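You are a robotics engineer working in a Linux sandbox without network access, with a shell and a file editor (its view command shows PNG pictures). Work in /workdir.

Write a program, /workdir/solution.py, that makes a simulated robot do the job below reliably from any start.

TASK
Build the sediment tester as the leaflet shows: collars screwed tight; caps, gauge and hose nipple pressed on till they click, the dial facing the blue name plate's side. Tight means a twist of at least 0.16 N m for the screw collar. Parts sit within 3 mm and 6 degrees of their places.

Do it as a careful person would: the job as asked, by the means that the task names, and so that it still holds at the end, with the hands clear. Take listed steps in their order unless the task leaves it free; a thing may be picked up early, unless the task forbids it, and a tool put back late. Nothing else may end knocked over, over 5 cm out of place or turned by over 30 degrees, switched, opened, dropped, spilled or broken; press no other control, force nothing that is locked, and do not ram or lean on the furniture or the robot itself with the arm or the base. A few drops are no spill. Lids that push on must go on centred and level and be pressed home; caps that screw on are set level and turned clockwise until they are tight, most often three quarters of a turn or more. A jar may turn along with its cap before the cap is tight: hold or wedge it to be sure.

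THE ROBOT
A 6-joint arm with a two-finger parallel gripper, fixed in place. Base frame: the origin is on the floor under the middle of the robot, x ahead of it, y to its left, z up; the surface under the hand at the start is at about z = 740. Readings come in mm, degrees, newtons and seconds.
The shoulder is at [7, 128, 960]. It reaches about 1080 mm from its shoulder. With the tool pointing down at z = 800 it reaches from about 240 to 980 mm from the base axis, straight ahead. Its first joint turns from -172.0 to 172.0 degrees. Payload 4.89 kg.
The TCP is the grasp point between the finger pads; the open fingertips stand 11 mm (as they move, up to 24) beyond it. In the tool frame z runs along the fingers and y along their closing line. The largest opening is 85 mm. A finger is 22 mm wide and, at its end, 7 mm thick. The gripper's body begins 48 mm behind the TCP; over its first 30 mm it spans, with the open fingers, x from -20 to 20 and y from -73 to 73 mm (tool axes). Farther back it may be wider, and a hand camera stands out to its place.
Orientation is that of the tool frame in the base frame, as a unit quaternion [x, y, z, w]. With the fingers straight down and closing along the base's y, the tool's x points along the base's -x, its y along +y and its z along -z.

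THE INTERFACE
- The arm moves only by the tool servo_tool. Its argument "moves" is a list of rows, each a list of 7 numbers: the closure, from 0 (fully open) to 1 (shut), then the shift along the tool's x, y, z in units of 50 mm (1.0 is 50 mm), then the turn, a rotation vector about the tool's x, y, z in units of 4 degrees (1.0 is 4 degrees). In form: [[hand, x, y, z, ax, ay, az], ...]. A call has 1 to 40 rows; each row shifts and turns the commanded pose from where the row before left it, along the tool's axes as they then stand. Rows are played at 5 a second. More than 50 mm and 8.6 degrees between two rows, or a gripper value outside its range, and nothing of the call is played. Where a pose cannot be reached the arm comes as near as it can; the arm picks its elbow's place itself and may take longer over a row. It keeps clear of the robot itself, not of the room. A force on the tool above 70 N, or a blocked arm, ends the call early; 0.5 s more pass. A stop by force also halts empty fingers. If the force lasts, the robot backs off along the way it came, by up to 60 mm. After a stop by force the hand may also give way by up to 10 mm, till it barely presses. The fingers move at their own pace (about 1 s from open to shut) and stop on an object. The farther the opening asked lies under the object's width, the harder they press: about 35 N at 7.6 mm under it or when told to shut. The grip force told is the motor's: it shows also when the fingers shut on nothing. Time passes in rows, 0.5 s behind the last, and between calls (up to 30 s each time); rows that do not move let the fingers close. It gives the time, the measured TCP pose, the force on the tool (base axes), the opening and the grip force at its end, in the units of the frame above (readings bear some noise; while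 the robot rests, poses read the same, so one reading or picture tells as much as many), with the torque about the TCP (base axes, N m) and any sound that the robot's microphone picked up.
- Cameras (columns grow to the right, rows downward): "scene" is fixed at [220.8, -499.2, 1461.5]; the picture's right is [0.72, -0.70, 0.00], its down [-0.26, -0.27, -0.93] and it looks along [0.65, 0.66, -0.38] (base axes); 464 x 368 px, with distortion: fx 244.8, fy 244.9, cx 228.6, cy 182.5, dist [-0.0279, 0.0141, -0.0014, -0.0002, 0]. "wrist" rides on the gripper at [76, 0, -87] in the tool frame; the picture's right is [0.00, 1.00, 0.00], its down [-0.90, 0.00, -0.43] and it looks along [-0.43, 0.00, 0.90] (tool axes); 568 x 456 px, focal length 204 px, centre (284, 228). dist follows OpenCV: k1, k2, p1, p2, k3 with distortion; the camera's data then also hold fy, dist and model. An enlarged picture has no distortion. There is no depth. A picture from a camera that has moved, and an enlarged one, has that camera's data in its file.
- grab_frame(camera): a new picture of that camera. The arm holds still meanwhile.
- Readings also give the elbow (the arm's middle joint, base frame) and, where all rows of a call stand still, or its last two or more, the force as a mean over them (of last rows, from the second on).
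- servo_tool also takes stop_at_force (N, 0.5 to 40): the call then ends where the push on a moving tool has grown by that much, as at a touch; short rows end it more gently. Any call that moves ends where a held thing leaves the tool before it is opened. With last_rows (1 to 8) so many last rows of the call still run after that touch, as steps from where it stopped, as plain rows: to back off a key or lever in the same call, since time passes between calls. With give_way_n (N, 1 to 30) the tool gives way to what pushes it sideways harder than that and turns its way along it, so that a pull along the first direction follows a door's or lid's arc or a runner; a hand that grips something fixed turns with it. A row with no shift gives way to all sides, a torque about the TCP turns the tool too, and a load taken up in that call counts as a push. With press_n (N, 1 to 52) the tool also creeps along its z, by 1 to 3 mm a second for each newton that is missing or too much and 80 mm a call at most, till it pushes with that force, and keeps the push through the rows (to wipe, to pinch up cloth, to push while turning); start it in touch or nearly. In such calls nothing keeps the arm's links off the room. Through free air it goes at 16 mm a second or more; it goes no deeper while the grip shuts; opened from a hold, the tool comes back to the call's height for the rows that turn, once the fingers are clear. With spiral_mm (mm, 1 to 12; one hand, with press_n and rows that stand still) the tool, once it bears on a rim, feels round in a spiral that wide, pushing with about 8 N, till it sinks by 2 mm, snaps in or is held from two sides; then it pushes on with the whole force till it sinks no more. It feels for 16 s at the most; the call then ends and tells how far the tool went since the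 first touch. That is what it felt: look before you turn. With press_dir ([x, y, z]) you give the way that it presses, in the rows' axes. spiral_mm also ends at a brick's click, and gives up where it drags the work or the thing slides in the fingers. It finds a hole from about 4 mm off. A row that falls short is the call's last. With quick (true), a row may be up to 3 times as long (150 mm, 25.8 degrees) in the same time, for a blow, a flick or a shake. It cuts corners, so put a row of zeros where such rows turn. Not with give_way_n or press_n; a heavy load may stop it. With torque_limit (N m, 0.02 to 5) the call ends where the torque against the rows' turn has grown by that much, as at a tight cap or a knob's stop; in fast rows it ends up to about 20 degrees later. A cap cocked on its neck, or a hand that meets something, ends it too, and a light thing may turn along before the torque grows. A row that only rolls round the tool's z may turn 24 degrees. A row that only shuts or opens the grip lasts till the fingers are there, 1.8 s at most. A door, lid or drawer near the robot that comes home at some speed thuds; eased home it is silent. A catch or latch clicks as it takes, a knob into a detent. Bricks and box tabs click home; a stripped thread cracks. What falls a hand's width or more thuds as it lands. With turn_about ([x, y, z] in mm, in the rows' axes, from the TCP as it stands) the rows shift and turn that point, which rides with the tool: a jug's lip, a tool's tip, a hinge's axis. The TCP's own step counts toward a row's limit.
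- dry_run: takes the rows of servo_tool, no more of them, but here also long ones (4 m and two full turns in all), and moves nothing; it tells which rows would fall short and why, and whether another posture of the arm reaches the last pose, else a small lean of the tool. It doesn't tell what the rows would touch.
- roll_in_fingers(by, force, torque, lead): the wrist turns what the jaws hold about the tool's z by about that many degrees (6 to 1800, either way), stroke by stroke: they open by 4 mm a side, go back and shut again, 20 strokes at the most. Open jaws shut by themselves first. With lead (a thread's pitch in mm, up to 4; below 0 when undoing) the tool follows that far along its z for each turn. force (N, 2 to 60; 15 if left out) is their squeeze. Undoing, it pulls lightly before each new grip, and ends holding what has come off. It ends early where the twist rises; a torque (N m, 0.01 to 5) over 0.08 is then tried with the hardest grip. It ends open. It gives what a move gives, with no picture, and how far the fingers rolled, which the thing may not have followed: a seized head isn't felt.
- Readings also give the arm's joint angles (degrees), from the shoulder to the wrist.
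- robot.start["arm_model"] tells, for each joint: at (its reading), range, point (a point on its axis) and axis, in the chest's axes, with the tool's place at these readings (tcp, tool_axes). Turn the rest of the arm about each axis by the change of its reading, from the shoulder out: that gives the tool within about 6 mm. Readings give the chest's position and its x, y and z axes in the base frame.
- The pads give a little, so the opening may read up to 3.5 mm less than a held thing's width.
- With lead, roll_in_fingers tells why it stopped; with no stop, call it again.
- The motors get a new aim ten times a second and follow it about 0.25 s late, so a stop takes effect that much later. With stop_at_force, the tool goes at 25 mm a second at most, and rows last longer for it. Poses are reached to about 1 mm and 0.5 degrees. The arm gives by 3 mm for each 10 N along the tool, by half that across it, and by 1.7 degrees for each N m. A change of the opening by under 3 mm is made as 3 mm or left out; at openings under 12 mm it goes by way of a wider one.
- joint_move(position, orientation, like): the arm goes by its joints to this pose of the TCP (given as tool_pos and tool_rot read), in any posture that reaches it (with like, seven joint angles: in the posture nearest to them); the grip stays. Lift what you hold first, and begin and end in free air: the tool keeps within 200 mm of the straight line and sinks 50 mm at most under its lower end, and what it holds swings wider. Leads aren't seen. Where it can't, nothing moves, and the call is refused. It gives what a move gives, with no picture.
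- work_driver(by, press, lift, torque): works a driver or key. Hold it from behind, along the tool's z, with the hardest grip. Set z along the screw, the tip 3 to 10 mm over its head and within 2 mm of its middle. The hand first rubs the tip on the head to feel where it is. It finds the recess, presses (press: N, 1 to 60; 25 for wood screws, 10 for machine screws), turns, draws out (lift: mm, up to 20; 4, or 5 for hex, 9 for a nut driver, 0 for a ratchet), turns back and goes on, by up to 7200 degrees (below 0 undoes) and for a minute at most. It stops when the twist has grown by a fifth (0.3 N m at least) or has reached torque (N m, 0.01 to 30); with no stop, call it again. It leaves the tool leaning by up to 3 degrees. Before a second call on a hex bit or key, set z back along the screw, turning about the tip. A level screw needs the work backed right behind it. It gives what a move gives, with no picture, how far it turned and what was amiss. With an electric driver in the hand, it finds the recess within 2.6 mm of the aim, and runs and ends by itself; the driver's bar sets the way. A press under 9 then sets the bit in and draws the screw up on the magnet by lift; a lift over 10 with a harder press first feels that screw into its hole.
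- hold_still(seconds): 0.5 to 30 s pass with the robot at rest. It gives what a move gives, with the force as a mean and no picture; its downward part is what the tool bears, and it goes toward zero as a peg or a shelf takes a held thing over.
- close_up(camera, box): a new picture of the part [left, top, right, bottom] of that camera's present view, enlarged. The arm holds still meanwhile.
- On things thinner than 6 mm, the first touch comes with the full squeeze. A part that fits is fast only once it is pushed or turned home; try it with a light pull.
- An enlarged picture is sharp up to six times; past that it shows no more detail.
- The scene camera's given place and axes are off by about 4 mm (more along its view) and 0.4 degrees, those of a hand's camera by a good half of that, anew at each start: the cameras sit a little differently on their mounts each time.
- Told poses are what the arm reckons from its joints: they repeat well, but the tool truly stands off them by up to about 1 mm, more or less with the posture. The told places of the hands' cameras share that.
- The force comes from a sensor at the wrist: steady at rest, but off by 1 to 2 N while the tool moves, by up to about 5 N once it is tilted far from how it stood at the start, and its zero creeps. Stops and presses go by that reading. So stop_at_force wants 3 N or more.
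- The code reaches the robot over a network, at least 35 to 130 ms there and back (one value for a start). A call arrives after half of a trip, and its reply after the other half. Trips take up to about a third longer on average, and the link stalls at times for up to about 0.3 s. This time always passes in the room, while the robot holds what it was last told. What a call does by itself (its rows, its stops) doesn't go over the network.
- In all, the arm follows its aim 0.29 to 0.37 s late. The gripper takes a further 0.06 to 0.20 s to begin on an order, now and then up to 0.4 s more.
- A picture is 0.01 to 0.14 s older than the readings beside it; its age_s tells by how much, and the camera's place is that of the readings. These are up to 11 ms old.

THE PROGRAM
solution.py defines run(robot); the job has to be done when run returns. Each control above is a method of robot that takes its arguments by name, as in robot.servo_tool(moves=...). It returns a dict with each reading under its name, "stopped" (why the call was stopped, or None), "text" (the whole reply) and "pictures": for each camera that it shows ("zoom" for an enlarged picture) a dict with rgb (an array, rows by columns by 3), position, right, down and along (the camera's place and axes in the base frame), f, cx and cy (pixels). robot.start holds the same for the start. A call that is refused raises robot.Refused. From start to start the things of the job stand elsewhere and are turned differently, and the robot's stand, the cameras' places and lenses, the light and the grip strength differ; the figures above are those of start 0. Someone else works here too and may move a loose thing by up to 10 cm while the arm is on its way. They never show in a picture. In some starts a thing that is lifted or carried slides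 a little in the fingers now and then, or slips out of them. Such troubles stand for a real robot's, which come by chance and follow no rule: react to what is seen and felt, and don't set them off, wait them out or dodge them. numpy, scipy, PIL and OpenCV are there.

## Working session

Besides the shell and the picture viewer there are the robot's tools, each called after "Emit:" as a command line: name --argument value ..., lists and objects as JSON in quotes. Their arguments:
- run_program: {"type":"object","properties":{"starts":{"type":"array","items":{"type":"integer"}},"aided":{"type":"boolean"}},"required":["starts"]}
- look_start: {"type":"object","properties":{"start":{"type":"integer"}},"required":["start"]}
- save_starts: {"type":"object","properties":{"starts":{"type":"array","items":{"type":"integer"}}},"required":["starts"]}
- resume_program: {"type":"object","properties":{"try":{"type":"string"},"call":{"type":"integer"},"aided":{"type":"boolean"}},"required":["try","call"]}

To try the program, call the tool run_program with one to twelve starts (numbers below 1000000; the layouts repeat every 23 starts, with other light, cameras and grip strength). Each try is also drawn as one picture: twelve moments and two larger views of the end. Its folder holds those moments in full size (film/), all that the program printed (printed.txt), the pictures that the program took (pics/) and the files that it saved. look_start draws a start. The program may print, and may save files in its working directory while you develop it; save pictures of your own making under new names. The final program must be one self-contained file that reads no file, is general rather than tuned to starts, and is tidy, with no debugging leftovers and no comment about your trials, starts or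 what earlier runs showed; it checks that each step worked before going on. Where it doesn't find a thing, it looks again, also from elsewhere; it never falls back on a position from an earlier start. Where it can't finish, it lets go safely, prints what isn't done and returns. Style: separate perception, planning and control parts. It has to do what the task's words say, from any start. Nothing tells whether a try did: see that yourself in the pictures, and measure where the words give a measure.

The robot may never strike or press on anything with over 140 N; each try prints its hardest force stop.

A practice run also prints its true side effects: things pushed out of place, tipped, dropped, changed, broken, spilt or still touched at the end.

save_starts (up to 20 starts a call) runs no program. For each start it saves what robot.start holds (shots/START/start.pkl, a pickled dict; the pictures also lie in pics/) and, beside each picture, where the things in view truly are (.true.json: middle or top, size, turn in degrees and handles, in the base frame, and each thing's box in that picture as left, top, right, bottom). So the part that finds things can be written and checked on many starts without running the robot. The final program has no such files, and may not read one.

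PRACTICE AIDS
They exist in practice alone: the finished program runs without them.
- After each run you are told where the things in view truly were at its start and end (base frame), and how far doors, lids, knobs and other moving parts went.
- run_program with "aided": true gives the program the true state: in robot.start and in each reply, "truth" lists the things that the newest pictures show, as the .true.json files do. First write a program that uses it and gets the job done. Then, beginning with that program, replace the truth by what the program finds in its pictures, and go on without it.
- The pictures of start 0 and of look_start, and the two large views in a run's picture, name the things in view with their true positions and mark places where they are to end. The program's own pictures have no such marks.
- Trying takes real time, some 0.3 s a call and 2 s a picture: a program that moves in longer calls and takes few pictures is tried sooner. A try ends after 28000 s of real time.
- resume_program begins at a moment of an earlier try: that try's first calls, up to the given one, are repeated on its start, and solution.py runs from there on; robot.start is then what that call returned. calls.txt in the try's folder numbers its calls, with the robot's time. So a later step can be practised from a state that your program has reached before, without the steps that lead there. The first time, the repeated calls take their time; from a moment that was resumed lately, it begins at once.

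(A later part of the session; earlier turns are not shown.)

```bash
cd /workdir && cat src/70_job.py
```

```text
SQUEEZE = 14.0


class Handler:
    """Takes parts up and sets them down."""

    SEEN, SLACK = 0.25, 4.0

    def __init__(self, pilot, planner, surveyor):
        self.pilot, self.planner, self.surveyor = pilot, planner, surveyor
        self.arm, self.camera, self.scene = pilot.arm, pilot.camera, pilot.scene
        self.transfer = None

    def approach(self, tool):
        """Brings the fingers in along their own line, feeling for anything in the way."""
        self.pilot.move([backed(tool, 35), backed(tool, 7)], step=5, rest=0, stop_at_force=7)
        self.pilot.move([tool], step=2, stop_at_force=5)

    def withdraw(self, opening):
        self.arm.grip(opening)
        self.pilot.carried = None
        self.pilot.move([backed(self.arm.aim, 12), backed(self.arm.aim)], step=13, rest=2)

    def nip(self, thing, width):
        """Catches a flat pad with the fingers' corners on the top that it lies on. Returns its pose in the tool frame."""
        arm = self.arm
        for under in (2, 2.6, 1.5) * 2:
            arm.grip(width + 4.5)
            arm.touch(-7 * Z, 3, step=0.6)
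            arm.grip(width - under)
            held = inverse(arm.pose) @ thing.pose
            arm.follow([shifted(arm.aim, 4 * Z)], step=1)
            if arm.squeeze > 1.5:
                return held
        raise Trouble("the fingers slide off it")

    def take(self, transfer):
        """Takes a part up as planned. Returns False if it lies otherwise than the plan supposed."""
        pilot, arm, thing = self.pilot, self.arm, transfer.thing
        pilot.go(backed(transfer.take.tool), transfer.take.opening)
        planned = thing.pose
        self.surveyor.sight(thing)
        tool = thing.pose @ inverse(planned) @ transfer.take.tool
        gap = pilot.room(thing).clearance([tool], transfer.take.opening)[0]
        if norm(tool[:3, 3] - transfer.take.tool[:3, 3]) > 4 or norm(rotation_between(tool, transfer.take.tool)) > 6 or gap < 0.3:
            return False
        self.approach(tool)
        if isinstance(transfer.grip, Nip):
            pilot.held = self.nip(thing, transfer.grip.width)
        else:
            arm.grip(transfer.grip.width - (3 if thing.kind is PAD else SQUEEZE))
            pilot.held = inverse(arm.pose) @ thing.pose
        pilot.carried, self.transfer = thing, transfer
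        pilot.check_hold()
        pilot.move([shifted(arm.aim, LIFT * Z)], step=7, rest=0)
        return True

    def look_in_hand(self, view):
        pilot = self.pilot
        held, merit = find_in_hand(view, pilot.carried.kind, pilot.held)
        if merit > self.SEEN:
            pilot.held = held

    def look_at_base(self, seat, views, reach):
        """Fixes the pose of what a seat's part goes onto."""
        base, pilot = seat.base, self.pilot
        company = [thing for thing in seat.stack.values() if thing is not base and base.kind is SUPPORT]
        blockers = blockers_of(self.scene.near(base.top, [base, *company, pilot.carried, *self.scene.of(MANIFOLD)]))
        views[-1].hiders = [(pilot.carried.kind.model, views[-1].tool @ pilot.held)]
        pose, merit = find_standing(views, base, blockers, reach, company=company)
        if merit < self.SEEN:
            self.surveyor.upsets.append(base.top)
            raise Trouble("cannot make out the %s" % base.kind.name)
        base.pose = pose

    def hover(self, places, stop):
        """Brings the held part over its place, looking at both. Returns the part's goal and the stop to leave it at."""
        pilot, seat, kind = self.pilot, places.seat, self.pilot.carried.kind
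        goal, views = stop.tool @ pilot.held, []
        offset = goal[:3, 3] - seat.pose[:3, 3] if seat else None
        if seat and pilot.go_past(seat.base.top, stop.tool):
            views.append(self.camera.view(seat.base.top, 75))
            self.look_at_base(seat, views, 6)
            goal = placed(goal, seat.pose[:3, 3] + offset)
        for _ in range(3):
            tool = goal @ inverse(pilot.held)
            pilot.go(shifted(tool, places.rise * Z))
            middle = carry(self.arm.pose @ pilot.held, kind.model.middle)
            view = self.camera.view(middle - 10 * Z, kind.model.span + 45)
            self.look_in_hand(view)
            if seat:
                self.look_at_base(seat, views + [view], 1 if views else 6)
                goal = placed(goal, seat.pose[:3, 3] + offset)
            moved = inverse(tool) @ goal @ inverse(pilot.held)
            if norm(moved[:3, 3]) < 3 and norm(rotation_between(np.eye(4), moved)) < 4:
                break
        return goal

    def lower(self, goal, entry, drift):
        """Lets the held part down by feel, drifting sideways. Returns whether it came down to about its goal."""
        pilot, arm = self.pilot, self.arm
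        above = shifted(goal, (entry + 2) * Z) @ inverse(pilot.held)
        pilot.move([above], step=5, rest=0, stop_at_force=7)
        arm.settle(above, pilot.held[:3, 3])
        arm.touch(drift - (entry + 10) * Z)
        pilot.check_hold()
        return carry(arm.pose, pilot.held[:3, 3])[2] - goal[2, 3] < self.SLACK

    def leave(self, places, stop):
        """Sets the held part down in one of the places and lets go."""
        pilot, arm, thing, seat = self.pilot, self.arm, self.pilot.carried, places.seat
        for attempt in range(8):
            goal = self.hover(places, stop)
            aim = shifted(goal, 0.7 * (attempt > 1) * heading(120 * attempt + 60 * (attempt > 4)))
            drift = flat(seat.site.pose[:3, 3] - goal[:3, 3]) if seat and seat.kind is COLLAR else np.zeros(3)
            if self.lower(aim, seat.fitting.entry if seat else 4, drift):
                thing.pose = arm.pose @ pilot.held
                if thing.kind is PAD:
                    arm.grip(self.transfer.grip.width + 1.5)
                return self.withdraw(stop.opening)
            pilot.move([placed(arm.aim, [*arm.aim[:2, 3], stop.tool[2, 3] + places.rise])], step=8, rest=0)
            stop = Stop(goal @ inverse(pilot.held), stop.opening, stop.cost)
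        raise Trouble("it does not go down into its place")

    def free_hand(self):
        """After a step has failed: notes a part that slipped, puts back one that is still held, and backs away."""
        pilot, arm, thing = self.pilot, self.arm, self.pilot.carried
        arm.rest(1.0)
        if thing is not None and arm.holds:
            home = thing.pose @ inverse(pilot.held)
            arm.follow([shifted(arm.aim, LIFT * Z)], step=7)
            pilot.go(shifted(home, LIFT * Z))
            arm.touch(-(LIFT + 2) * Z)
            thing.pose = arm.pose @ pilot.held
            return self.withdraw(self.transfer.take.opening)
        if thing is not None:
            pilot.carried = None
            self.surveyor.lose(thing, carry(arm.pose @ pilot.held, thing.kind.model.middle))
        if arm.holds:
            arm.grip(arm.opening + 8)
        room = pilot.room()
        if room.clearance([arm.aim], arm.opening)[0] < 20:
            ways = [backed(arm.aim), shifted(arm.aim, STAND_OFF * Z)]
            gaps = room.clearance([blend(arm.aim, way, 0.3) for way in ways], arm.opening)
            arm.follow([ways[int(np.argmax(gaps))]], step=13, stop_at_force=15)


class Assembler:
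    """Fills the seats one after another, checking each step and trying again where one fails."""

    TRIES = 16

    def __init__(self, robot):
        self.scene = Scene()
        self.pilot = Pilot(robot, self.scene)
        self.arm, self.camera = self.pilot.arm, self.pilot.camera
        self.surveyor, self.planner = Surveyor(self.pilot), Planner(self.scene, self.pilot.linkage)
        self.handler = Handler(self.pilot, self.planner, self.surveyor)
        self.troubled = False

    def inspect(self, seat, thing):
        """Looks from where the hand is how a part sits. Returns its shift from the seat's pose."""
        view = self.camera.view(thing.middle, thing.kind.model.span + 35)
        blockers = blockers_of(self.scene.near(thing.middle, [thing, *self.scene.of(MANIFOLD)]))
        pose, merit = find_standing([view], thing, blockers, 3, sway=2)
        if merit < Handler.SEEN:
            self.surveyor.lose(thing, thing.middle)
            raise Trouble("it is not in its place")
        thing.pose = pose
        return pose[:3, 3] - seat.pose[:3, 3]

    def move_part(self, seat):
        """Moves a loose part into the seat, or else to where it can be taken better."""
        self.surveyor.find_again(seat.kind)
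        transfer = self.planner.next_transfer(seat)
        if transfer is None:
            raise Trouble("none lies where it can be taken")
        if not self.handler.take(transfer):
            return
        thing = transfer.thing
        self.handler.leave(transfer.places, transfer.leave)
        if transfer.places.final:
            if thing.kind is PAD:
                thing.pose = seat.pose
            shift = self.inspect(seat, thing)
            if norm(shift[:2]) > 2.5 or thing.tilt > 6:
                raise Trouble("it sits askew")
            thing.seat, seat.stack[thing.kind] = seat, thing

    def upright_tool(self, thing, point, opening, yaws=range(0, 360, 15)):
        """The handiest tool pose that has the fingertips straight down at a point on a fitted part."""
        tools = np.array([tool_down(point + fingertip(opening) * Z, yaw) for yaw in yaws])
        stop = best_stop(self.pilot.room(thing), tools, stop_costs(self.pilot.linkage, tools, STAND_OFF), opening, LIFT, 25)
        if stop is None:
            raise Trouble("there is no room for the hand")
        return stop.tool

    def tighten(self, seat):
        """Screws a collar down stroke by stroke, then by small steps till the twist shows that it is tight."""
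        pilot, arm, collar = self.pilot, self.arm, seat.part
        width, opening = 55.5, 63.0
        axis = seat.site.pose[:2, 3]
        for stroke in range(7):
            tool = tool_down([*axis, collar.top[2] - 5.5 + fingertip(width)], 0)
            tool = pilot.linkage.rolled(tool, -150)
            if stroke:
                roll = pilot.linkage.roll(arm.aim)
                pilot.move([pilot.linkage.rolled(tool, angle) for angle in np.linspace(roll, -150, 5)], swing=7.5)
            else:
                pilot.go(backed(tool), opening)
                self.handler.approach(tool)
            arm.grip(width - SQUEEZE)
            if not arm.holds:
                raise Trouble("the fingers miss the collar")
            height, running = arm.position[2], True
            while running and pilot.linkage.roll(arm.pose) < 100:
                running = arm.follow([arm.aim @ turn(Z, 60)], swing=8, press_n=5, torque_limit=0.25)
            while not running and arm.twist < 0.28 and pilot.linkage.roll(arm.pose) < 160:
                arm.follow([arm.aim @ turn(Z, 3)], swing=3)
            twist = arm.twist
            collar.pose = shifted(collar.pose, (arm.position[2] - height) * Z)
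            arm.grip(opening)
            arm.aim = arm.pose.copy()
            if twist >= 0.28:
                pilot.move([backed(arm.aim, 70)], step=13, rest=2)
                if self.inspect(seat, collar)[2] > -4:
                    raise Trouble("it binds before it is down")
                seat.base.pose = placed(seat.site.pose, [*axis, seat.base.pose[2, 3]])
                return
        raise Trouble("it does not get tight")

    def check_dial(self, seat):
        """Looks at the gauge in its port from the front or the back; if it faces away, it counts as loose again."""
        gauge = seat.part
        yaws = bearing(gauge.pose[:3, 1]) + np.array([-25, 0, 25, 155, 180, 205])
        if self.pilot.go_to_see(gauge.middle, 220, (35, 25), yaws):
            if faces_away(self.camera.view(gauge.middle, 110), gauge.pose):
                gauge.pose = gauge.pose @ turn(Z, 180)
                seat.vacate()
                raise Trouble("its dial faces the wrong way")

    def turn_true(self, seat):
        """Takes the gauge by its faces and turns it in its port till the dial faces the name plate's side."""
        pilot, arm, gauge = self.pilot, self.arm, seat.part
        yaw = bearing(gauge.pose[:3, 0])
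        tool = self.upright_tool(gauge, carry(gauge.pose, 27 * Z), 18, [yaw, yaw + 180])
        pilot.go(backed(tool), 30)
        self.handler.approach(tool)
        arm.grip(18 - SQUEEZE)
        if not arm.holds:
            raise Trouble("the fingers miss the gauge")
        upright = with_axis(gauge.pose[:3, 3], Z, gauge.pose[:3, 0])
        gauge.pose = placed(seat.pose, [*seat.pose[:2, 3], gauge.pose[2, 3]])
        arm.follow([gauge.pose @ inverse(upright) @ tool], swing=3, stop_at_force=20)
        self.handler.withdraw(30)

    def press_home(self, seat):
        """Pushes a part down with the shut fingers till it clicks, and feels how high it then stands."""
        pilot, arm, part = self.pilot, self.arm, seat.part
        top = np.array([*part.top[:2], seat.pose[2, 3] + part.kind.top])
        yaws = bearing(seat.pose[:3, 0]) + np.arange(0, 360, 180 if part.kind is GAUGE else 15)
        tool = self.upright_tool(part, top, 0, yaws)
        pilot.go(backed(tool, 25), 0)
        clicks = arm.clicks
        for force in (26, 38):
            pilot.move([backed(tool, 7)], step=6)
            arm.touch(-30 * Z, force)
            pilot.move([backed(tool, 4)], step=4)
            arm.touch(-9 * Z, 3, step=0.6)
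            proud = arm.position[2] - tool[2, 3]
            if arm.clicks > clicks or proud < 0.7:
                pilot.move([backed(tool)], step=13, rest=2)
                part.pose = placed(part.pose, seat.pose[:3, 3])
                self.inspect(seat, part)
                return
        raise Trouble("it does not click")

    def fasten(self, seat):
        if seat.kind is COLLAR:
            self.tighten(seat)
        if seat.kind is GAUGE:
            self.check_dial(seat)
            self.turn_true(seat)
        if seat.kind in PUSH_FITS:
            self.press_home(seat)

    def fill(self, seat):
        """One more go at a seat."""
        if seat.part is None:
            self.move_part(seat)
        if seat.part is not None:
            self.fasten(seat)
            seat.done = True

    def rise(self):
        """Takes the hand straight up, well clear of everything."""
        top = placed(self.arm.aim, [*self.arm.position[:2], self.scene.bench + 330])
        self.arm.follow([self.pilot.linkage.within_reach(top)], step=25)

    def prepare(self):
        self.rise()
        self.surveyor.survey()

    def attempt(self, name, step, *arguments):
        """Does a step, first getting the hand free if the last one has failed."""
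        try:
            if self.troubled:
                self.handler.free_hand()
            self.troubled = False
            step(*arguments)
        except (Trouble, self.arm.robot.Refused) as trouble:
            print("%s: %s" % (name, trouble))
            self.troubled = True

    def build(self):
        """Works through the seats till all are filled or one of them fails again and again."""
        for _ in range(3):
            if not self.scene.seats:
                self.attempt("survey", self.prepare)
        while self.scene.open_seats and self.scene.open_seats[0].tries < self.TRIES:
            seat = self.scene.open_seats[0]
            seat.tries += 1
            self.attempt(seat.kind.name, self.fill, seat)

    def finish(self):
        """Leaves the hand empty and clear of the tester."""
        self.attempt("backing away", self.rise)
        if self.arm.holds:
            self.arm.grip(self.arm.opening + 12)


def run(robot):
    assembler = Assembler(robot)
    assembler.build()
    assembler.finish()
    scene = assembler.scene
    left = [seat.kind.name for seat in scene.open_seats] if scene.seats else [kind.name for kind in PARTS]
    print("Not fitted: %s." % ", ".join(left) if left else "The tester is built.")
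```

```bash
cd /workdir && cat dev/debug.py dev/mk.py dev/lg.sh dev/idv.py dev/sv.py dev/plan.py dev/off.py dev/sub.py dev/reid.py; cat build.sh
```

```text
# ---- development hooks ----
import pickle, os, builtins, time, base64, traceback
_log = open('log.txt', 'a')
np.set_printoptions(precision=2, suppress=True, linewidth=170)
def log(*a):
    builtins.print(*a, file=_log); _log.flush()
def print(*a):
    builtins.print('#%d' % _calls[0], *a); log('PRINT', *a)
_KEYS = ('t','tool_pos','tool_rot','wrist_force','wrist_torque','grip_width','finger_force','joint angles','elbow',"joints allow a turn about the tool's z of",'chest position','chest axes','mean force')
_calls = [0]; _views = [0]; _cur = {}
_note = Arm.note
def _n(self, r):
    _note(self, r)
    extra = [l.replace('; the commanded pose is now the measured one', '')[:110] for l in r['text'].split('\n') if l.split(':')[0] not in _KEYS]
    log('   #%d t%.0f' % (_calls[0], r['t']), self.position, 'F', np.round(self.force, 1), 'Tw %.2f' % self.twist, 'w', r['grip_width'], r['finger_force'], *extra)
    return r
Arm.note = _n
_view = Camera.view
def _v(self, *a, **k):
    v = _view(self, *a, **k); _views[0] += 1; v.id = _views[0]
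    os.makedirs('v', exist_ok=True)
    pickle.dump(dict(png=cv2.imencode('.png', v.rgb)[1], pose=v.pose, f=v.f, c=v.centre + .5, tool=v.tool, w=v.opening, error=self.error, call=_calls[0]), open('v/%03d.pkl' % v.id, 'wb'))
    log('   view', v.id)
    return v
Camera.view = _v
class Spy:
    def __init__(s, r): s._r = r; s.start = r.start
    def __getattr__(s, n):
        f = getattr(s._r, n)
        if n in ('Refused',): return f
        def g(**k):
            _calls[0] += 1
            if _calls[0] - _cur.get('call', 0) > BUDGET: raise KeyError('too many calls, stop for development')
            return f(**k)
        return g
def brief(t):
    if t is None: return None
    return '%s %s tilt %.0f dir %.0f' % (t.kind.name, np.round(t.middle, 1), t.tilt, bearing(t.pose[:3, 2] if t.tilt > 5 else t.pose[:3, 0]))
def _rec(view, **k):
    with open('v/%03d.rec' % view.id, 'ab') as f: pickle.dump(k, f)
def _bl(blockers):
    names = {id(k.model): k.name for k in PARTS + FIXTURES + (BOSS, PORT)}
    return [(names[id(m)], p) for m, p in blockers]
_identify = identify
def identify(view, ray, kinds, grounds, neighbours, grey):
    t0 = time.process_time(); t, m = _identify(view, ray, kinds, grounds, neighbours, grey)
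    log('IDENT v%d' % view.id, brief(t), 'merit %.2f' % m, '%.1fs' % (time.process_time() - t0))
    _rec(view, f='identify', ray=ray, kinds=[k.name for k in kinds], grounds=grounds, merit=m, kind=t and t.kind.name, pose=t and t.pose, near=_bl(blockers_of(neighbours)), grey=grey)
    return t, m
_ff = find_fixture
def find_fixture(view, kind, bench):
    t, m = _ff(view, kind, bench); log('FIX v%d' % view.id, kind.name, brief(t), '%.2f' % m); return t, m
_ce = camera_error
def camera_error(views, model, pose):
    e, p, m = _ce(views, model, pose); log('CAL', len(views), e[:3, 3], rotation_between(np.eye(4), e), p[:3, 3], m); return e, p, m
_fs = find_standing
def find_standing(views, thing, blockers, reach, **k):
    p, m = _fs(views, thing, blockers, reach, **k)
    log('STAND v%d' % views[-1].id, thing.kind.name, p[:3, 3], 'd', p[:3, 3] - thing.pose[:3, 3], 'axis', np.degrees(p[:2, 2]).round(1), 'yaw %.1f m %.2f' % (bearing(p[:3, 0]), m))
    for v in views: _rec(v, f='stand', kind=thing.kind.name, guess=thing.pose, pose=p, merit=m, near=_bl(blockers), reach=reach, company=_bl(blockers_of(k.get('company', ()))), views=[w.id for w in views])
    return p, m
_fh = find_in_hand
def find_in_hand(view, kind, held):
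    h, m = _fh(view, kind, held)
    log('HAND v%d' % view.id, kind.name, h[:3, 3], 'd', h[:3, 3] - held[:3, 3], 'rot', (held[:3, :3] @ rotation_between(held, h)).round(1), 'm %.2f' % m)
    _rec(view, f='hand', kind=kind.name, held=held, pose=view.tool @ h, merit=m)
    return h, m
_sight = Surveyor.sight
def _s(self, thing):
    old = thing.pose; _lk.clear()
    try: _sight(self, thing)
    finally:
        log('SIGHT v%d' % _views[0], brief(thing), 'd', thing.pose[:3, 3] - old[:3, 3], 'rot %.1f' % norm(rotation_between(old, thing.pose)), 'm %.2f' % (_lk[0][0] if _lk else -1))
        if _lk: _rec(_lk[0][1], f='sight', kind=thing.kind.name, guess=old, pose=_lk[0][2], merit=_lk[0][0], near=_bl(blockers_of(self.scene.near(thing.middle, [thing]))), grey=self.scene.grey)
Surveyor.sight = _s
_likeness = likeness; _lk = []
def likeness(view, thing, *a):
    m = _likeness(view, thing, *a)
    if not _lk: _lk.append((m, view, thing.pose))
    return m
_nt = Planner.next_transfer
def _t(self, seat):
    t0 = time.process_time(); p = _nt(self, seat)
    d = lambda st: 'lean %.0f roll %.0f open %.0f c %.1f' % (angle_between(st.tool[:3, 2], -Z), self.linkage.roll(st.tool), st.opening, st.cost)
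    log('PLAN %.1fs' % (time.process_time() - t0), *([brief(p.thing), 'seat' if p.places.final else 'port' if p.places.seat else 'park', p.held[:3, 3].round(), p.held[:3, 2].round(1), '|', d(p.take), '|', d(p.leave)] if p else ['NONE']))
    return p
Planner.next_transfer = _t
_lower = Handler.lower
def _l(self, goal, *a):
    ok = _lower(self, goal, *a); log('LOWER', ok, carry(self.arm.pose, self.pilot.held[:3, 3]) - goal[:3, 3], 'F', self.arm.force); return ok
Handler.lower = _l
KINDS = {k.name: k for k in PARTS + FIXTURES + (BOSS, PORT)}
def dump(a, name):
    sc = a.scene; idx = lambda s: a.scene.seats.index(s) if s else None
    pickle.dump(dict(bench=sc.bench, grey=sc.grey, bare=sc.bare.astype(np.float32), things=[(t.kind.name, t.pose, idx(t.seat)) for t in sc.things],
                     sites=[next(iter(s.stack.values())).pose for s in a.scene.seats], error=a.camera.error, mount=a.camera.mount, sightings=a.camera.sightings,
                     aim=a.arm.aim, closure=a.arm.closure, calls=_calls[0], views=_views[0], link=a.pilot.linkage.__dict__, cam=(a.camera.f, a.camera.centre, a.camera.size)), open(name + '.pkl', 'wb'))
_fin = Assembler.finish
def _fi(self):
    if self.scene.seats: dump(self, 'end')
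    _fin(self)
Assembler.finish = _fi
_fill = Assembler.fill
def _f(self, seat):
    i = self.scene.seats.index(seat)
    if seat.tries == 1: dump(self, 's%02d' % i)
    _cur['call'] = _calls[0]
    log('SEAT', i, seat.kind.name, 'try', seat.tries, 'call', _calls[0], time.strftime('%H:%M:%S'), 'cpu %.0f' % time.process_time())
    if i >= LAST or seat.tries > TRIES: raise KeyError('stop for development')
    _fill(self, seat)
Assembler.fill = _f
FIRST, LAST, TRIES, STATE, BUDGET = 0, 99, 99, None, 300
_run = run
def run(robot):
    t0 = time.time(); spy = Spy(robot)
    if STATE:
        d = pickle.loads(base64.b64decode(STATE)); _calls[0], _views[0] = d['calls'], d['views']; _cur['call'] = _calls[0]
        Linkage.__init__ = lambda s, start: s.__dict__.update(d['link'])
        def cam(s, robot, arm):
            s.robot, s.arm, s.error, s.mount, s.sightings = robot, arm, d['error'], d['mount'], d['sightings']; s.f, s.centre, s.size = d['cam']
        Camera.__init__ = cam
        if 'tool_pos' not in spy.start: spy.start = spy.hold_still(seconds=.5)
        def prepare(a):
            sc = a.scene; sc.bench, sc.grey, sc.bare = d['bench'], d['grey'], d['bare'].astype(float)
            sc.things = [Thing(KINDS[n], p) for n, p, _ in d['things']]
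            a.scene.seats = seats_on(sc.of(MANIFOLD)[0]); a.arm.aim, a.arm.closure = d['aim'], d['closure']
            for s, p in zip(a.scene.seats, d['sites']): next(iter(s.stack.values())).pose = p
            for t, (_, _, i) in zip(sc.things, d['things']):
                if i is not None: t.seat = a.scene.seats[i]; t.seat.stack[t.kind] = t; t.seat.done = True
        Assembler.prepare = prepare
    try: _run(spy)
    except Exception as e: print(e if 'for development' in str(e) else traceback.format_exc()[-900:])
    print('views', _views[0], 'real %.0f cpu %.0f' % (time.time() - t0, time.process_time()))
"""mk.py [RUN FIRST] [last=N]: builds a dev solution.py, resuming from a saved seat"""
import sys,glob,base64,pickle,subprocess
a=[x for x in sys.argv[1:] if '=' not in x]; o=dict(x.split('=') for x in sys.argv[1:] if '=' in x)
t='LAST=%s\nTRIES=%s\n'%(o.get('last',99),o.get('tries',99))
if a:
    d=glob.glob('/workdir/runs/%s*'%a[0])[0]; raw=open(d+'/s%02d.pkl'%int(a[1]),'rb').read()
    t+='FIRST=%d\nSTATE=%r\n'%(int(a[1]),base64.b64encode(raw)); print('resume',d,'call',pickle.loads(raw)['calls'])
open('/tmp/r.py','w').write(t+(open(o['extra']).read() if 'extra' in o else ''))
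subprocess.run(['/workdir/build.sh','dev/debug.py','/tmp/r.py'])
#!/bin/bash
# lg.sh RUN [from call] [to call] [all]: the log, without routine moves unless "all"
f=$(ls -d /workdir/runs/$1* | head -1)/log.txt
awk -v a=${2:-0} -v b=${3:-99999} -v all=$4 '/^   #/{n=substr($1,2)+0} n>=a&&n<=b{ if (all!="" || $0 !~ /^   / || $0 ~ /stopped|heard|reach/) print }' $f | grep -v '^   view' | sed 's/the force on the tool changed by as much as was asked.*/FORCE/; s/  */ /g; s/\[ /[/g; s/ \]/]/g' | cut -c1-${W:-150}
"""idv.py RUN:ids ... : crops with the fitted models drawn"""
import sys; sys.path.insert(0,'/workdir/dev')
from off import *
K={k.name:k for k in PARTS+FIXTURES+(BOSS,PORT)}
def recs(run,i):
    out=[]
    try:
        with open(glob.glob('/workdir/runs/%s*'%run)[0]+'/v/%03d.rec'%i,'rb') as f:
            while True: out.append(pickle.load(f))
    except (EOFError,FileNotFoundError): return out
if __name__=='__main__':
    ims=[]; o=dict(x.split('=') for x in sys.argv[1:] if '=' in x); size=int(o.get('size',300))
    for a in [x for x in sys.argv[1:] if '=' not in x]:
        run,ids=a.split(':')
        for i in map(int,ids.split(',')):
            v=rv(run,i); R={r['kind']:r for r in recs(run,i) if r['kind']}
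            im=draw(v,[] if 'raw' in o else [(K[k].model,r['pose']) for k,r in R.items()],sc=size/456)
            w=im.shape[1]; im=im[:,(w-size)//2:(w+size)//2].copy() if 'wide' not in o else im
            cv2.putText(im,'%d '%i+' '.join('%s %.2f'%(k[-6:],r['merit']) for k,r in R.items()),(3,13),0,.45,(0,255,255)); ims.append(im)
    sheet(ims,int(o.get('cols',min(len(ims),4))))
import sys; sys.path.insert(0,'/workdir/dev')
from off import *
run=sys.argv[1]; sc=float(sys.argv[2]); cols=int(sys.argv[3])
ids=[]
for a in sys.argv[4:]:
    ids+= list(range(int(a.split('-')[0]),int(a.split('-')[1])+1)) if '-' in a else [int(a)]
sheet([draw(rv(run,i),[],sc=sc,text=str(i)) for i in ids],cols)
import sys,time; sys.path.insert(0,'/workdir/dev')
from off import *
K={k.name:k for k in PARTS+FIXTURES+(BOSS,PORT)}
def load(run,name='scene'):
    d=pickle.load(open(glob.glob('/workdir/runs/%s*'%run)[0]+'/%s.pkl'%name,'rb'))
    s=Scene(); s.bench=d['bench']; s.grey=d['grey']; s.bare=d['bare']
    for n,p,seat in d['things']:
        t=Thing(K[n],p); t.seat=seat; s.things.append(t)
    return s,d
def link(n): return Linkage(pickle.load(open('/workdir/shots/%d/start.pkl'%(n%23),'rb')))
def desc(L,st):
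    t=st.tool
    return 'lean %2.0f roll %4.0f open %.0f c %.1f'%(angle_between(t[:3,2],-Z),L.roll(t),st.opening,st.cost)
def simulate(s,L,only=None,show=print):
    P=Planner(s,L); ok=True
    for seat in seats_on(s.of(MANIFOLD)[0]):
        if only and seat.kind not in only:
            t=[t for t in s.of(seat.kind) if not t.seat][0]; t.pose=seat.pose; t.seat=seat; seat.stack[t.kind]=t; continue
        for n in range(5):
            t0=time.time(); p=P.next_transfer(seat)
            if not p: show(seat.kind.name,'NO PLAN'); ok=False; break
            t=p.thing
            show('%-13s %s tilt %3.0f %.1fs %s H %s %s | %s | %s'%(t.kind.name,np.round(t.middle),t.tilt,time.time()-t0,'seat' if p.places.final else 'port' if p.places.seat else 'park',np.round(p.held[:3,3]),np.round(p.held[:3,2],1),desc(L,p.take),desc(L,p.leave)))
            t.pose=p.leave.tool@p.held
            if p.places.final:
                t.seat=seat; seat.stack[t.kind]=t; t.pose=shifted(seat.pose,-5.9*Z*(t.kind is COLLAR)); break
        else: ok=False
    return ok
if __name__=='__main__':
    s,d=load(sys.argv[1]); simulate(s,link(int(sys.argv[2])))
import sys,glob,pickle,json
G={}
exec(compile(''.join(open(f).read() for f in sorted(glob.glob('/workdir/src/*.py'))),'solution','exec'),G)
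globals().update(G)
np.set_printoptions(precision=2,suppress=True,linewidth=150)
def oldview(n,d='runs/006_start0',dt=(1.5,-.8,3.1)):
    p=pickle.load(open(f'/workdir/{d}/{n}.pkl','rb')); t,R=p['tool']
    return View(p['rgb'],frame(p['position']+R@np.array(dt),np.column_stack([p['right'],p['down'],p['along']])),p['f'],p['cx'],p['cy'],frame(t,R),p['w'])
def draw(v,items,crop=None,sc=1,text=''):
    im=(255*(v.rgb[:,:,::-1]/255.)**.7).astype(np.uint8).copy()
    if sc!=1: im=cv2.resize(im,None,fx=sc,fy=sc,interpolation=cv2.INTER_CUBIC if sc>1 else cv2.INTER_AREA)
    for m,T in items:
        P,_=visible_edges(v,m,T)
        for u in (v.project(carry(T,P))+.5)*sc-.5:
            cv2.circle(im,tuple(np.round(u*8).astype(int)),6,(0,0,255),-1,cv2.LINE_AA,3)
    if text: cv2.putText(im,text,(3,13),0,.45,(0,255,255))
    return im
def sheet(ims,cols,f='/tmp/m.png'):
    h=max(i.shape[0] for i in ims); w=max(i.shape[1] for i in ims)
    M=np.zeros(((len(ims)+cols-1)//cols*h,cols*w,3),np.uint8)
    for k,i in enumerate(ims): M[k//cols*h:k//cols*h+i.shape[0],k%cols*w:k%cols*w+i.shape[1]]=i
    cv2.imwrite(f,M)
def rv(run,i,error=None):
    d=pickle.load(open((glob.glob('/workdir/runs/%s*'%run)[0])+'/v/%03d.pkl'%i,'rb'))
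    pose=d['pose'] if error is None else d['pose']@inverse(d['error'])@error
    v=View(cv2.imdecode(d['png'],1),pose,d['f'],*d['c'],d['tool'],d['w']); v.error=d['error']; v.id=i; return v
def survey(s):
    out=[]
    for f in sorted(glob.glob(f'/workdir/runs/005_start{s}/pics/*zoom.png')):
        p=json.load(open(f[:-4]+'.json')); told=Camera.told_pose(p)
        mount=frame((76,0,-87),np.column_stack([[0,1,0],[-.9035,0,-.4286],[-.4286,0,.9035]]))
        out.append(View(cv2.imread(f)[:,:,::-1].copy(),told,p['f'],p['cx'],p['cy'],told@inverse(mount),85))
    return out
def sub(f,a,b,n=1):
    f='/workdir/'+f if f[0]!='/' else f
    s=open(f).read(); assert s.count(a)>=1,(f,a); open(f,'w').write(s.replace(a,b) if n==0 else s.replace(a,b,n))
"""reid.py RUN:ids : runs identify again on recorded views"""
import sys,time; sys.path.insert(0,'/workdir/dev')
from idv import *
for a in sys.argv[1:]:
    run,ids=a.split(':')
    for i in map(int,ids.split(',')):
        v=rv(run,i); r=[r for r in recs(run,i) if r['f']=='identify'][0]; t0=time.time()
        t,m=identify(v,r['ray'],[K[k] for k in r['kinds']],r['grounds'],[Thing(K[n],p) for n,p in r['near']],r['grey'])
        print(run,i,'was',r['kind'],'%.2f'%r['merit'],'now',*([t.kind.name,t.middle.round(1),'tilt %.0f dir %.0f m %.2f'%(t.tilt,bearing(t.pose[:3,2]),m)] if t else [None]),'%.1fs'%(time.time()-t0))
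#!/bin/bash
cd /workdir; cat src/*.py "$@" > solution.py; python3 -m py_compile solution.py
```

```bash
cd /workdir && ls runs/041_start7 | head -30; ls runs/041_start7/film; dev/lg.sh 041_start7 | tail -60
```

```text
calls.txt
film
film.png
log.txt
pics
printed.txt
s00.pkl
s01.pkl
s02.pkl
s03.pkl
s04.pkl
s05.pkl
s06.pkl
s07.pkl
s08.pkl
s09.pkl
s10.pkl
s11.pkl
s12.pkl
s13.pkl
s14.pkl
s15.pkl
solution.py
v
00_0s.png
01_41s.png
02_84s.png
03_128s.png
04_188s.png
05_263s.png
06_371s.png
07_525s.png
08_721s.png
09_852s.png
10_1010s.png
11_1149s.png
 #444 t894 [638.5 413.5 928.8] F [-0.1 -0.6 4.2] Tw 0.04 w 0.0 31.9 heard: snap stopped in row 18: FORCE
 #446 t897 [638. 413.4 928.9] F [-0.1 -0.5 1.5] Tw 0.02 w 0.0 30.2 stopped in row 10: FORCE
STAND v109 dust cap [639.03 413.74 893.19] d [1.14 0.02 0.23] axis [-0.4 -0.2] yaw -21.4 m 0.80
SEAT 14 dust cap try 1 call 448 10:47:04 cpu 101
PLAN 0.5s dust cap [368.5 564.3 766.2] tilt 0 dir 0 seat [0. -0. 25.] [-0. 0. -1.] | lean 0 roll 4 open 54 c 1.3 | lean 0 roll 4 open 54 c 1.2
SIGHT v110 dust cap [368.2 563.1 766.3] tilt 0 dir 0 d [-0.23 -1.12 0.13] rot 0.0 m 0.68
STAND v111 filter funnel [781.95 307.31 826.76] d [-1.09 -0.2 0.23] axis [0.4 0.1] yaw -36.1 m 0.88
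HAND v112 dust cap [0.17 0.13 24.75] d [-0.05 -0.39 -0.06] rot [0.1 -0.3 0.] m 0.72
STAND v112 filter funnel [782.36 306.9 826.72] d [0.42 -0.41 -0.05] axis [0. 0.4] yaw -36.1 m 0.88
 #463 t926 [782.3 307.7 919.6] F [0.3 -0.8 2.5] Tw 0.04 w 38.9 42.2 stopped in row 11: FORCE
LOWER True [-0.25 -0.05 1.17] F [0.3 -0.8 2.5]
STAND v113 dust cap [782.09 308.1 894.41] d [0.23 0.27 -0.44] axis [-0.4 -0.1] yaw -36.0 m 0.78
 #469 t937 [782.6 308.1 929.1] F [-0.3 -0.6 4.4] Tw 0.03 w 0.0 32.9 heard: snap stopped in row 20: FORCE
 #471 t941 [782.1 308. 929.1] F [0. -0.1 1.7] Tw 0.02 w 0.0 31.7 stopped in row 10: FORCE
STAND v114 dust cap [782.43 307.79 893.04] d [0.02 0.38 -0.38] axis [-0.4 -0.1] yaw -36.0 m 0.79
SEAT 15 vacuum gauge try 1 call 473 10:48:11 cpu 103
PLAN 6.0s vacuum gauge [782. -1.1 748.9] tilt 89 dir -85 park [27. -22. 26.] [-0.7 0.7 -0.2] | lean 15 roll 114 open 45 c 2.9 | lean 15 roll -135 open
SIGHT v115 vacuum gauge [781.1 -1.4 748.1] tilt 92 dir -85 d [-0.91 -0.29 0.47] rot 3.6 m 0.64
HAND v116 vacuum gauge [26.24 -22.41 26.03] d [-0.58 0.63 0.01] rot [-0.3 -3.2 -0.6] m 0.72
 #486 t985 [685.8 -5.2 765.4] F [-0.4 0.4 0.9] Tw 0.05 w 39.2 41.9 stopped in row 8: FORCE
LOWER True [0.28 -0.03 0.11] F [-0.4 0.4 0.9]
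SEAT 15 vacuum gauge try 2 call 488 10:48:54 cpu 110
PLAN 0.3s vacuum gauge [703.2 -16. 748.9] tilt 90 dir 170 seat [-14. 16. 39.] [0.6 -0.5 -0.6] | lean 45 roll 28 open 54 c 6.7 | lean 52 roll -3 open 5
SIGHT v117 vacuum gauge [703.7 -16.2 748.7] tilt 91 dir 169 d [0.49 -0.4 -0.06] rot 0.9 m 0.69
HAND v118 vacuum gauge [-7.96 25.85 32.95] d [6.3 9.17 -6.67] rot [-17. 0.3 -17.1] m 0.52
STAND v118 port [583. 453.94 797.94] d [-0.3 -0.46 0.] axis [0. 0.] yaw -36.1 m 0.00
PRINT vacuum gauge: cannot make out the port
 #500 t1028 [687.4 -4.3 766.3] F [-1. -0.4 0.5] Tw 0.08 w 39.7 41.3 stopped in row 24: FORCE
SEAT 15 vacuum gauge try 3 call 502 10:49:33 cpu 111
FIX v119 manifold manifold [680.9 383.2 784.] tilt 0 dir -36 0.49
PLAN 0.4s vacuum gauge [703.5 -15.9 749.] tilt 91 dir 170 seat [-14. 16. 39.] [0.6 -0.5 -0.6] | lean 46 roll 28 open 54 c 6.8 | lean 52 roll -1 open 5
SIGHT v120 vacuum gauge [703.9 -12.5 748.8] tilt 91 dir -172 d [0.48 9.93 -0.13] rot 18.6 m 0.55
SEAT 15 vacuum gauge try 4 call 506 10:49:41 cpu 113
PLAN 0.4s vacuum gauge [703.9 -12.5 748.8] tilt 91 dir -172 seat [-14. 16. 39.] [0.6 -0.5 -0.6] | lean 46 roll 8 open 54 c 7.0 | lean 52 roll -1 open 
SIGHT v121 vacuum gauge [703.8 -11.8 748.9] tilt 91 dir -168 d [-0.31 2.09 0.2] rot 4.0 m 0.57
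HAND v122 vacuum gauge [-7.91 25.69 31.84] d [6.52 10.23 -6.88] rot [-16.9 0.4 -16.7] m 0.58
STAND v122 port [552.58 475.91 797.96] d [-0.67 -0.39 -0.] axis [0. 0.] yaw -36.1 m 0.07
PRINT vacuum gauge: cannot make out the port
 #518 t1077 [685.6 -7.8 765.9] F [-0.5 -1.1 0.3] Tw 0.06 w 39.7 41.8 stopped in row 24: FORCE
SEAT 15 vacuum gauge try 5 call 520 10:50:22 cpu 114
FIX v123 pad board pad board [419.1 517.8 750.] tilt 0 dir 51 0.58
PLAN 0.5s vacuum gauge [704.2 -11.7 749.3] tilt 91 dir -168 seat [-14. 16. 39.] [0.6 -0.5 -0.6] | lean 46 roll 4 open 54 c 6.8 | lean 52 roll -1 open 
SIGHT v124 vacuum gauge [704.6 -16.8 749.] tilt 91 dir 167 d [0.4 -13.94 -0.08] rot 25.2 m 0.56
SEAT 15 vacuum gauge try 6 call 524 10:50:36 cpu 116
PLAN 0.4s vacuum gauge [704.6 -16.8 749.] tilt 91 dir 167 seat [-14. 16. 39.] [0.6 -0.5 -0.6] | lean 46 roll 31 open 54 c 7.1 | lean 52 roll -1 open 5
SIGHT v125 vacuum gauge [704.9 -12.9 748.8] tilt 91 dir -172 d [0.58 11.18 -0.29] rot 20.8 m 0.55
SEAT 15 vacuum gauge try 7 call 526 10:50:40 cpu 116
PLAN 0.5s vacuum gauge [704.9 -12.9 748.8] tilt 91 dir -172 seat [-14. 16. 39.] [0.6 -0.5 -0.6] | lean 46 roll 8 open 54 c 7.0 | lean 52 roll -1 open 
SIGHT v126 vacuum gauge [705.2 -12.3 748.9] tilt 91 dir -168 d [0.12 1.83 0.08] rot 3.5 m 0.53
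HAND v127 vacuum gauge [-8.21 25.73 33.03] d [6.31 9.86 -7.04] rot [-16.9 -0.3 -16.9] m 0.61
STAND v127 port [553.51 476.39 797.97] d [0.26 0.1 0.] axis [-0. -0.] yaw -36.1 m 0.07
PRINT vacuum gauge: cannot make out the port
 #538 t1132 [685.8 -7.8 766.6] F [-0.8 -1.3 0.4] Tw 0.09 w 39.7 41.6 stopped in row 24: FORCE
SEAT 15 vacuum gauge try 8 call 540 10:51:30 cpu 118
FIX v128 pad board pad board [419.2 517.6 750.] tilt 0 dir 51 0.58
PLAN 0.4s vacuum gauge [705.3 -12.7 749.7] tilt 91 dir -168 seat [-14. 16. 39.] [0.6 -0.5 -0.6] | lean 47 roll 5 open 54 c 6.8 | lean 52 roll -1 open 
SIGHT v129 vacuum gauge [705. -11. 749.1] tilt 91 dir -160 d [-1.18 4.58 -0.58] rot 8.7 m 0.51
SEAT 15 vacuum gauge try 9 call 544 10:51:42 cpu 120
PRINT 'stop for development'
PRINT views 129 real 1905 cpu 120
```

View /workdir/runs/041_start7/film.png

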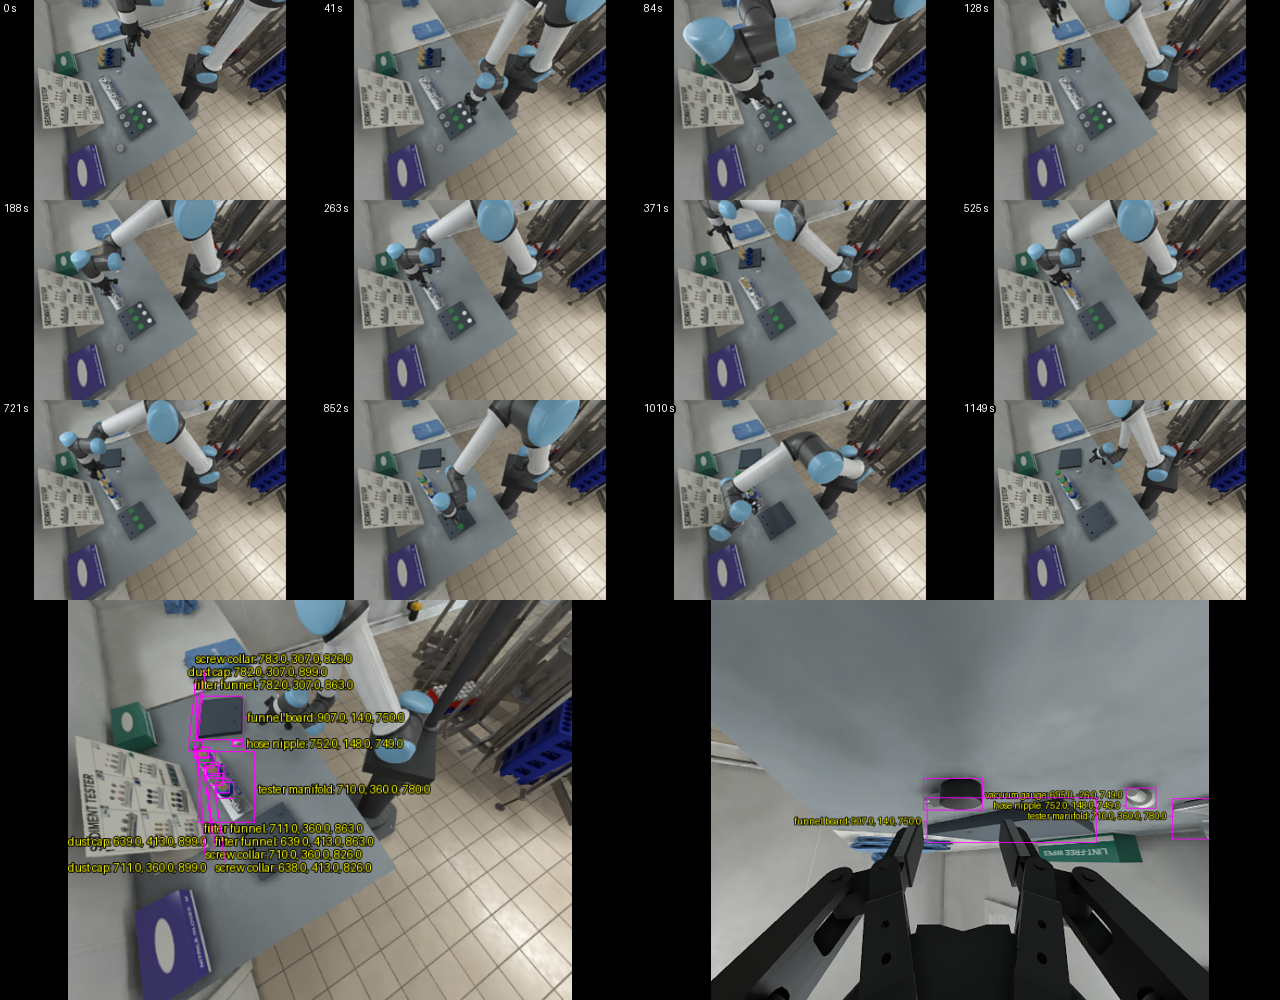

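```bash
cd /workdir && python3 dev/idv.py 041_start7:115,116,117,118,120,122,124,127 size=330 cols=4
```

```text
(no output)
```

View /tmp/m.png

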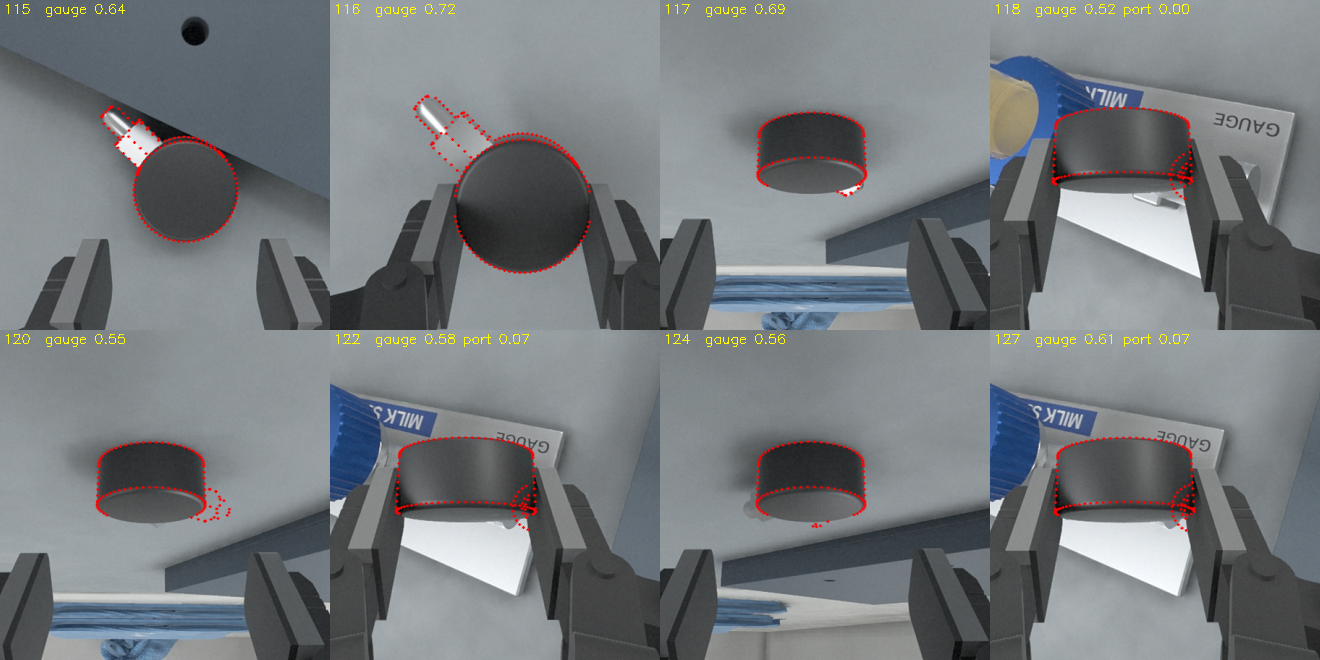

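```bash
cd /workdir && for s in 1 2 3 4 5 6 7 8; do echo "== $s"; grep -v "^#[0-9]* views" runs/041_start$s/printed.txt | cut -c1-90 | head -14; done; dev/lg.sh 041_start8 | grep -n "SEAT" | head -30
```

```text
== 1
#408 dust cap: it is not in the fingers
#532 vacuum gauge: cannot make out the port
#567 vacuum gauge: cannot make out the port
#587 vacuum gauge: cannot make out the port
#593 'stop for development'
== 2
#178 cotton pad: it is not in the fingers
#318 cotton pad: a move ended early (out of reach)
#406 cotton pad: a move ended early (out of reach)
#495 cotton pad: a move ended early (out of reach)
#512 cotton pad: none lies where it can be taken
#513 cotton pad: none lies where it can be taken
#514 cotton pad: none lies where it can be taken
#515 cotton pad: none lies where it can be taken
#516 cotton pad: none lies where it can be taken
#517 'stop for development'
== 3
#301 screw collar: it is no longer where it was
#311 screw collar: it is not in the fingers
#509 vacuum gauge: it is not in the fingers
#516 vacuum gauge: it is no longer where it was
#522 vacuum gauge: it is no longer where it was
#555 'stop for development'
== 4
#666 'stop for development'
== 5
#225 pad support: it is no longer where it was
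#683 vacuum gauge: cannot make out the port
#726 vacuum gauge: cannot make out the port
#767 vacuum gauge: cannot make out the port
#800 vacuum gauge: it is no longer where it was
#961 vacuum gauge: none lies where it can be taken
#962 'stop for development'
== 6
#150 cotton pad: none lies where it can be taken
#151 cotton pad: none lies where it can be taken
#152 cotton pad: none lies where it can be taken
#153 cotton pad: none lies where it can be taken
#154 cotton pad: none lies where it can be taken
#155 cotton pad: none lies where it can be taken
#156 cotton pad: none lies where it can be taken
#157 cotton pad: none lies where it can be taken
#158 'stop for development'
== 7
#496 vacuum gauge: cannot make out the port
#514 vacuum gauge: cannot make out the port
#534 vacuum gauge: cannot make out the port
#544 'stop for development'
== 8
#271 cotton pad: it is no longer where it was
#465 screw collar: it sits askew
#469 screw collar: it is no longer where it was
#596 screw collar: it does not go down into its place
#688 screw collar: it does not go down into its place
#775 screw collar: it does not go down into its place
#859 screw collar: it does not go down into its place
#951 screw collar: it does not go down into its place
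#1049 screw collar: it does not go down into its place
#1055 'stop for development'
123:SEAT 0 pad support try 1 call 189 10:33:31 cpu 260
132:SEAT 1 pad support try 1 call 208 10:34:10 cpu 262
141:SEAT 2 pad support try 1 call 227 10:34:51 cpu 264
150:SEAT 3 cotton pad try 1 call 252 10:35:39 cpu 265
159:SEAT 4 cotton pad try 1 call 269 10:36:11 cpu 268
164:SEAT 4 cotton pad try 2 call 272 10:36:16 cpu 268
192:SEAT 5 cotton pad try 1 call 320 10:38:51 cpu 322
201:SEAT 6 filter funnel try 1 call 337 10:39:22 cpu 324
210:SEAT 7 filter funnel try 1 call 356 10:40:00 cpu 325
219:SEAT 8 filter funnel try 1 call 377 10:40:50 cpu 326
227:SEAT 9 screw collar try 1 call 397 10:41:35 cpu 327
238:SEAT 10 screw collar try 1 call 444 10:46:39 cpu 329
248:SEAT 10 screw collar try 2 call 467 10:47:39 cpu 331
253:SEAT 10 screw collar try 3 call 471 10:47:51 cpu 334
316:SEAT 10 screw collar try 4 call 603 10:55:17 cpu 382
360:SEAT 10 screw collar try 5 call 694 10:59:36 cpu 387
405:SEAT 10 screw collar try 6 call 782 11:04:43 cpu 392
449:SEAT 10 screw collar try 7 call 865 11:09:42 cpu 397
493:SEAT 10 screw collar try 8 call 958 11:16:11 cpu 402
537:SEAT 10 screw collar try 9 call 1055 11:21:07 cpu 407
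```

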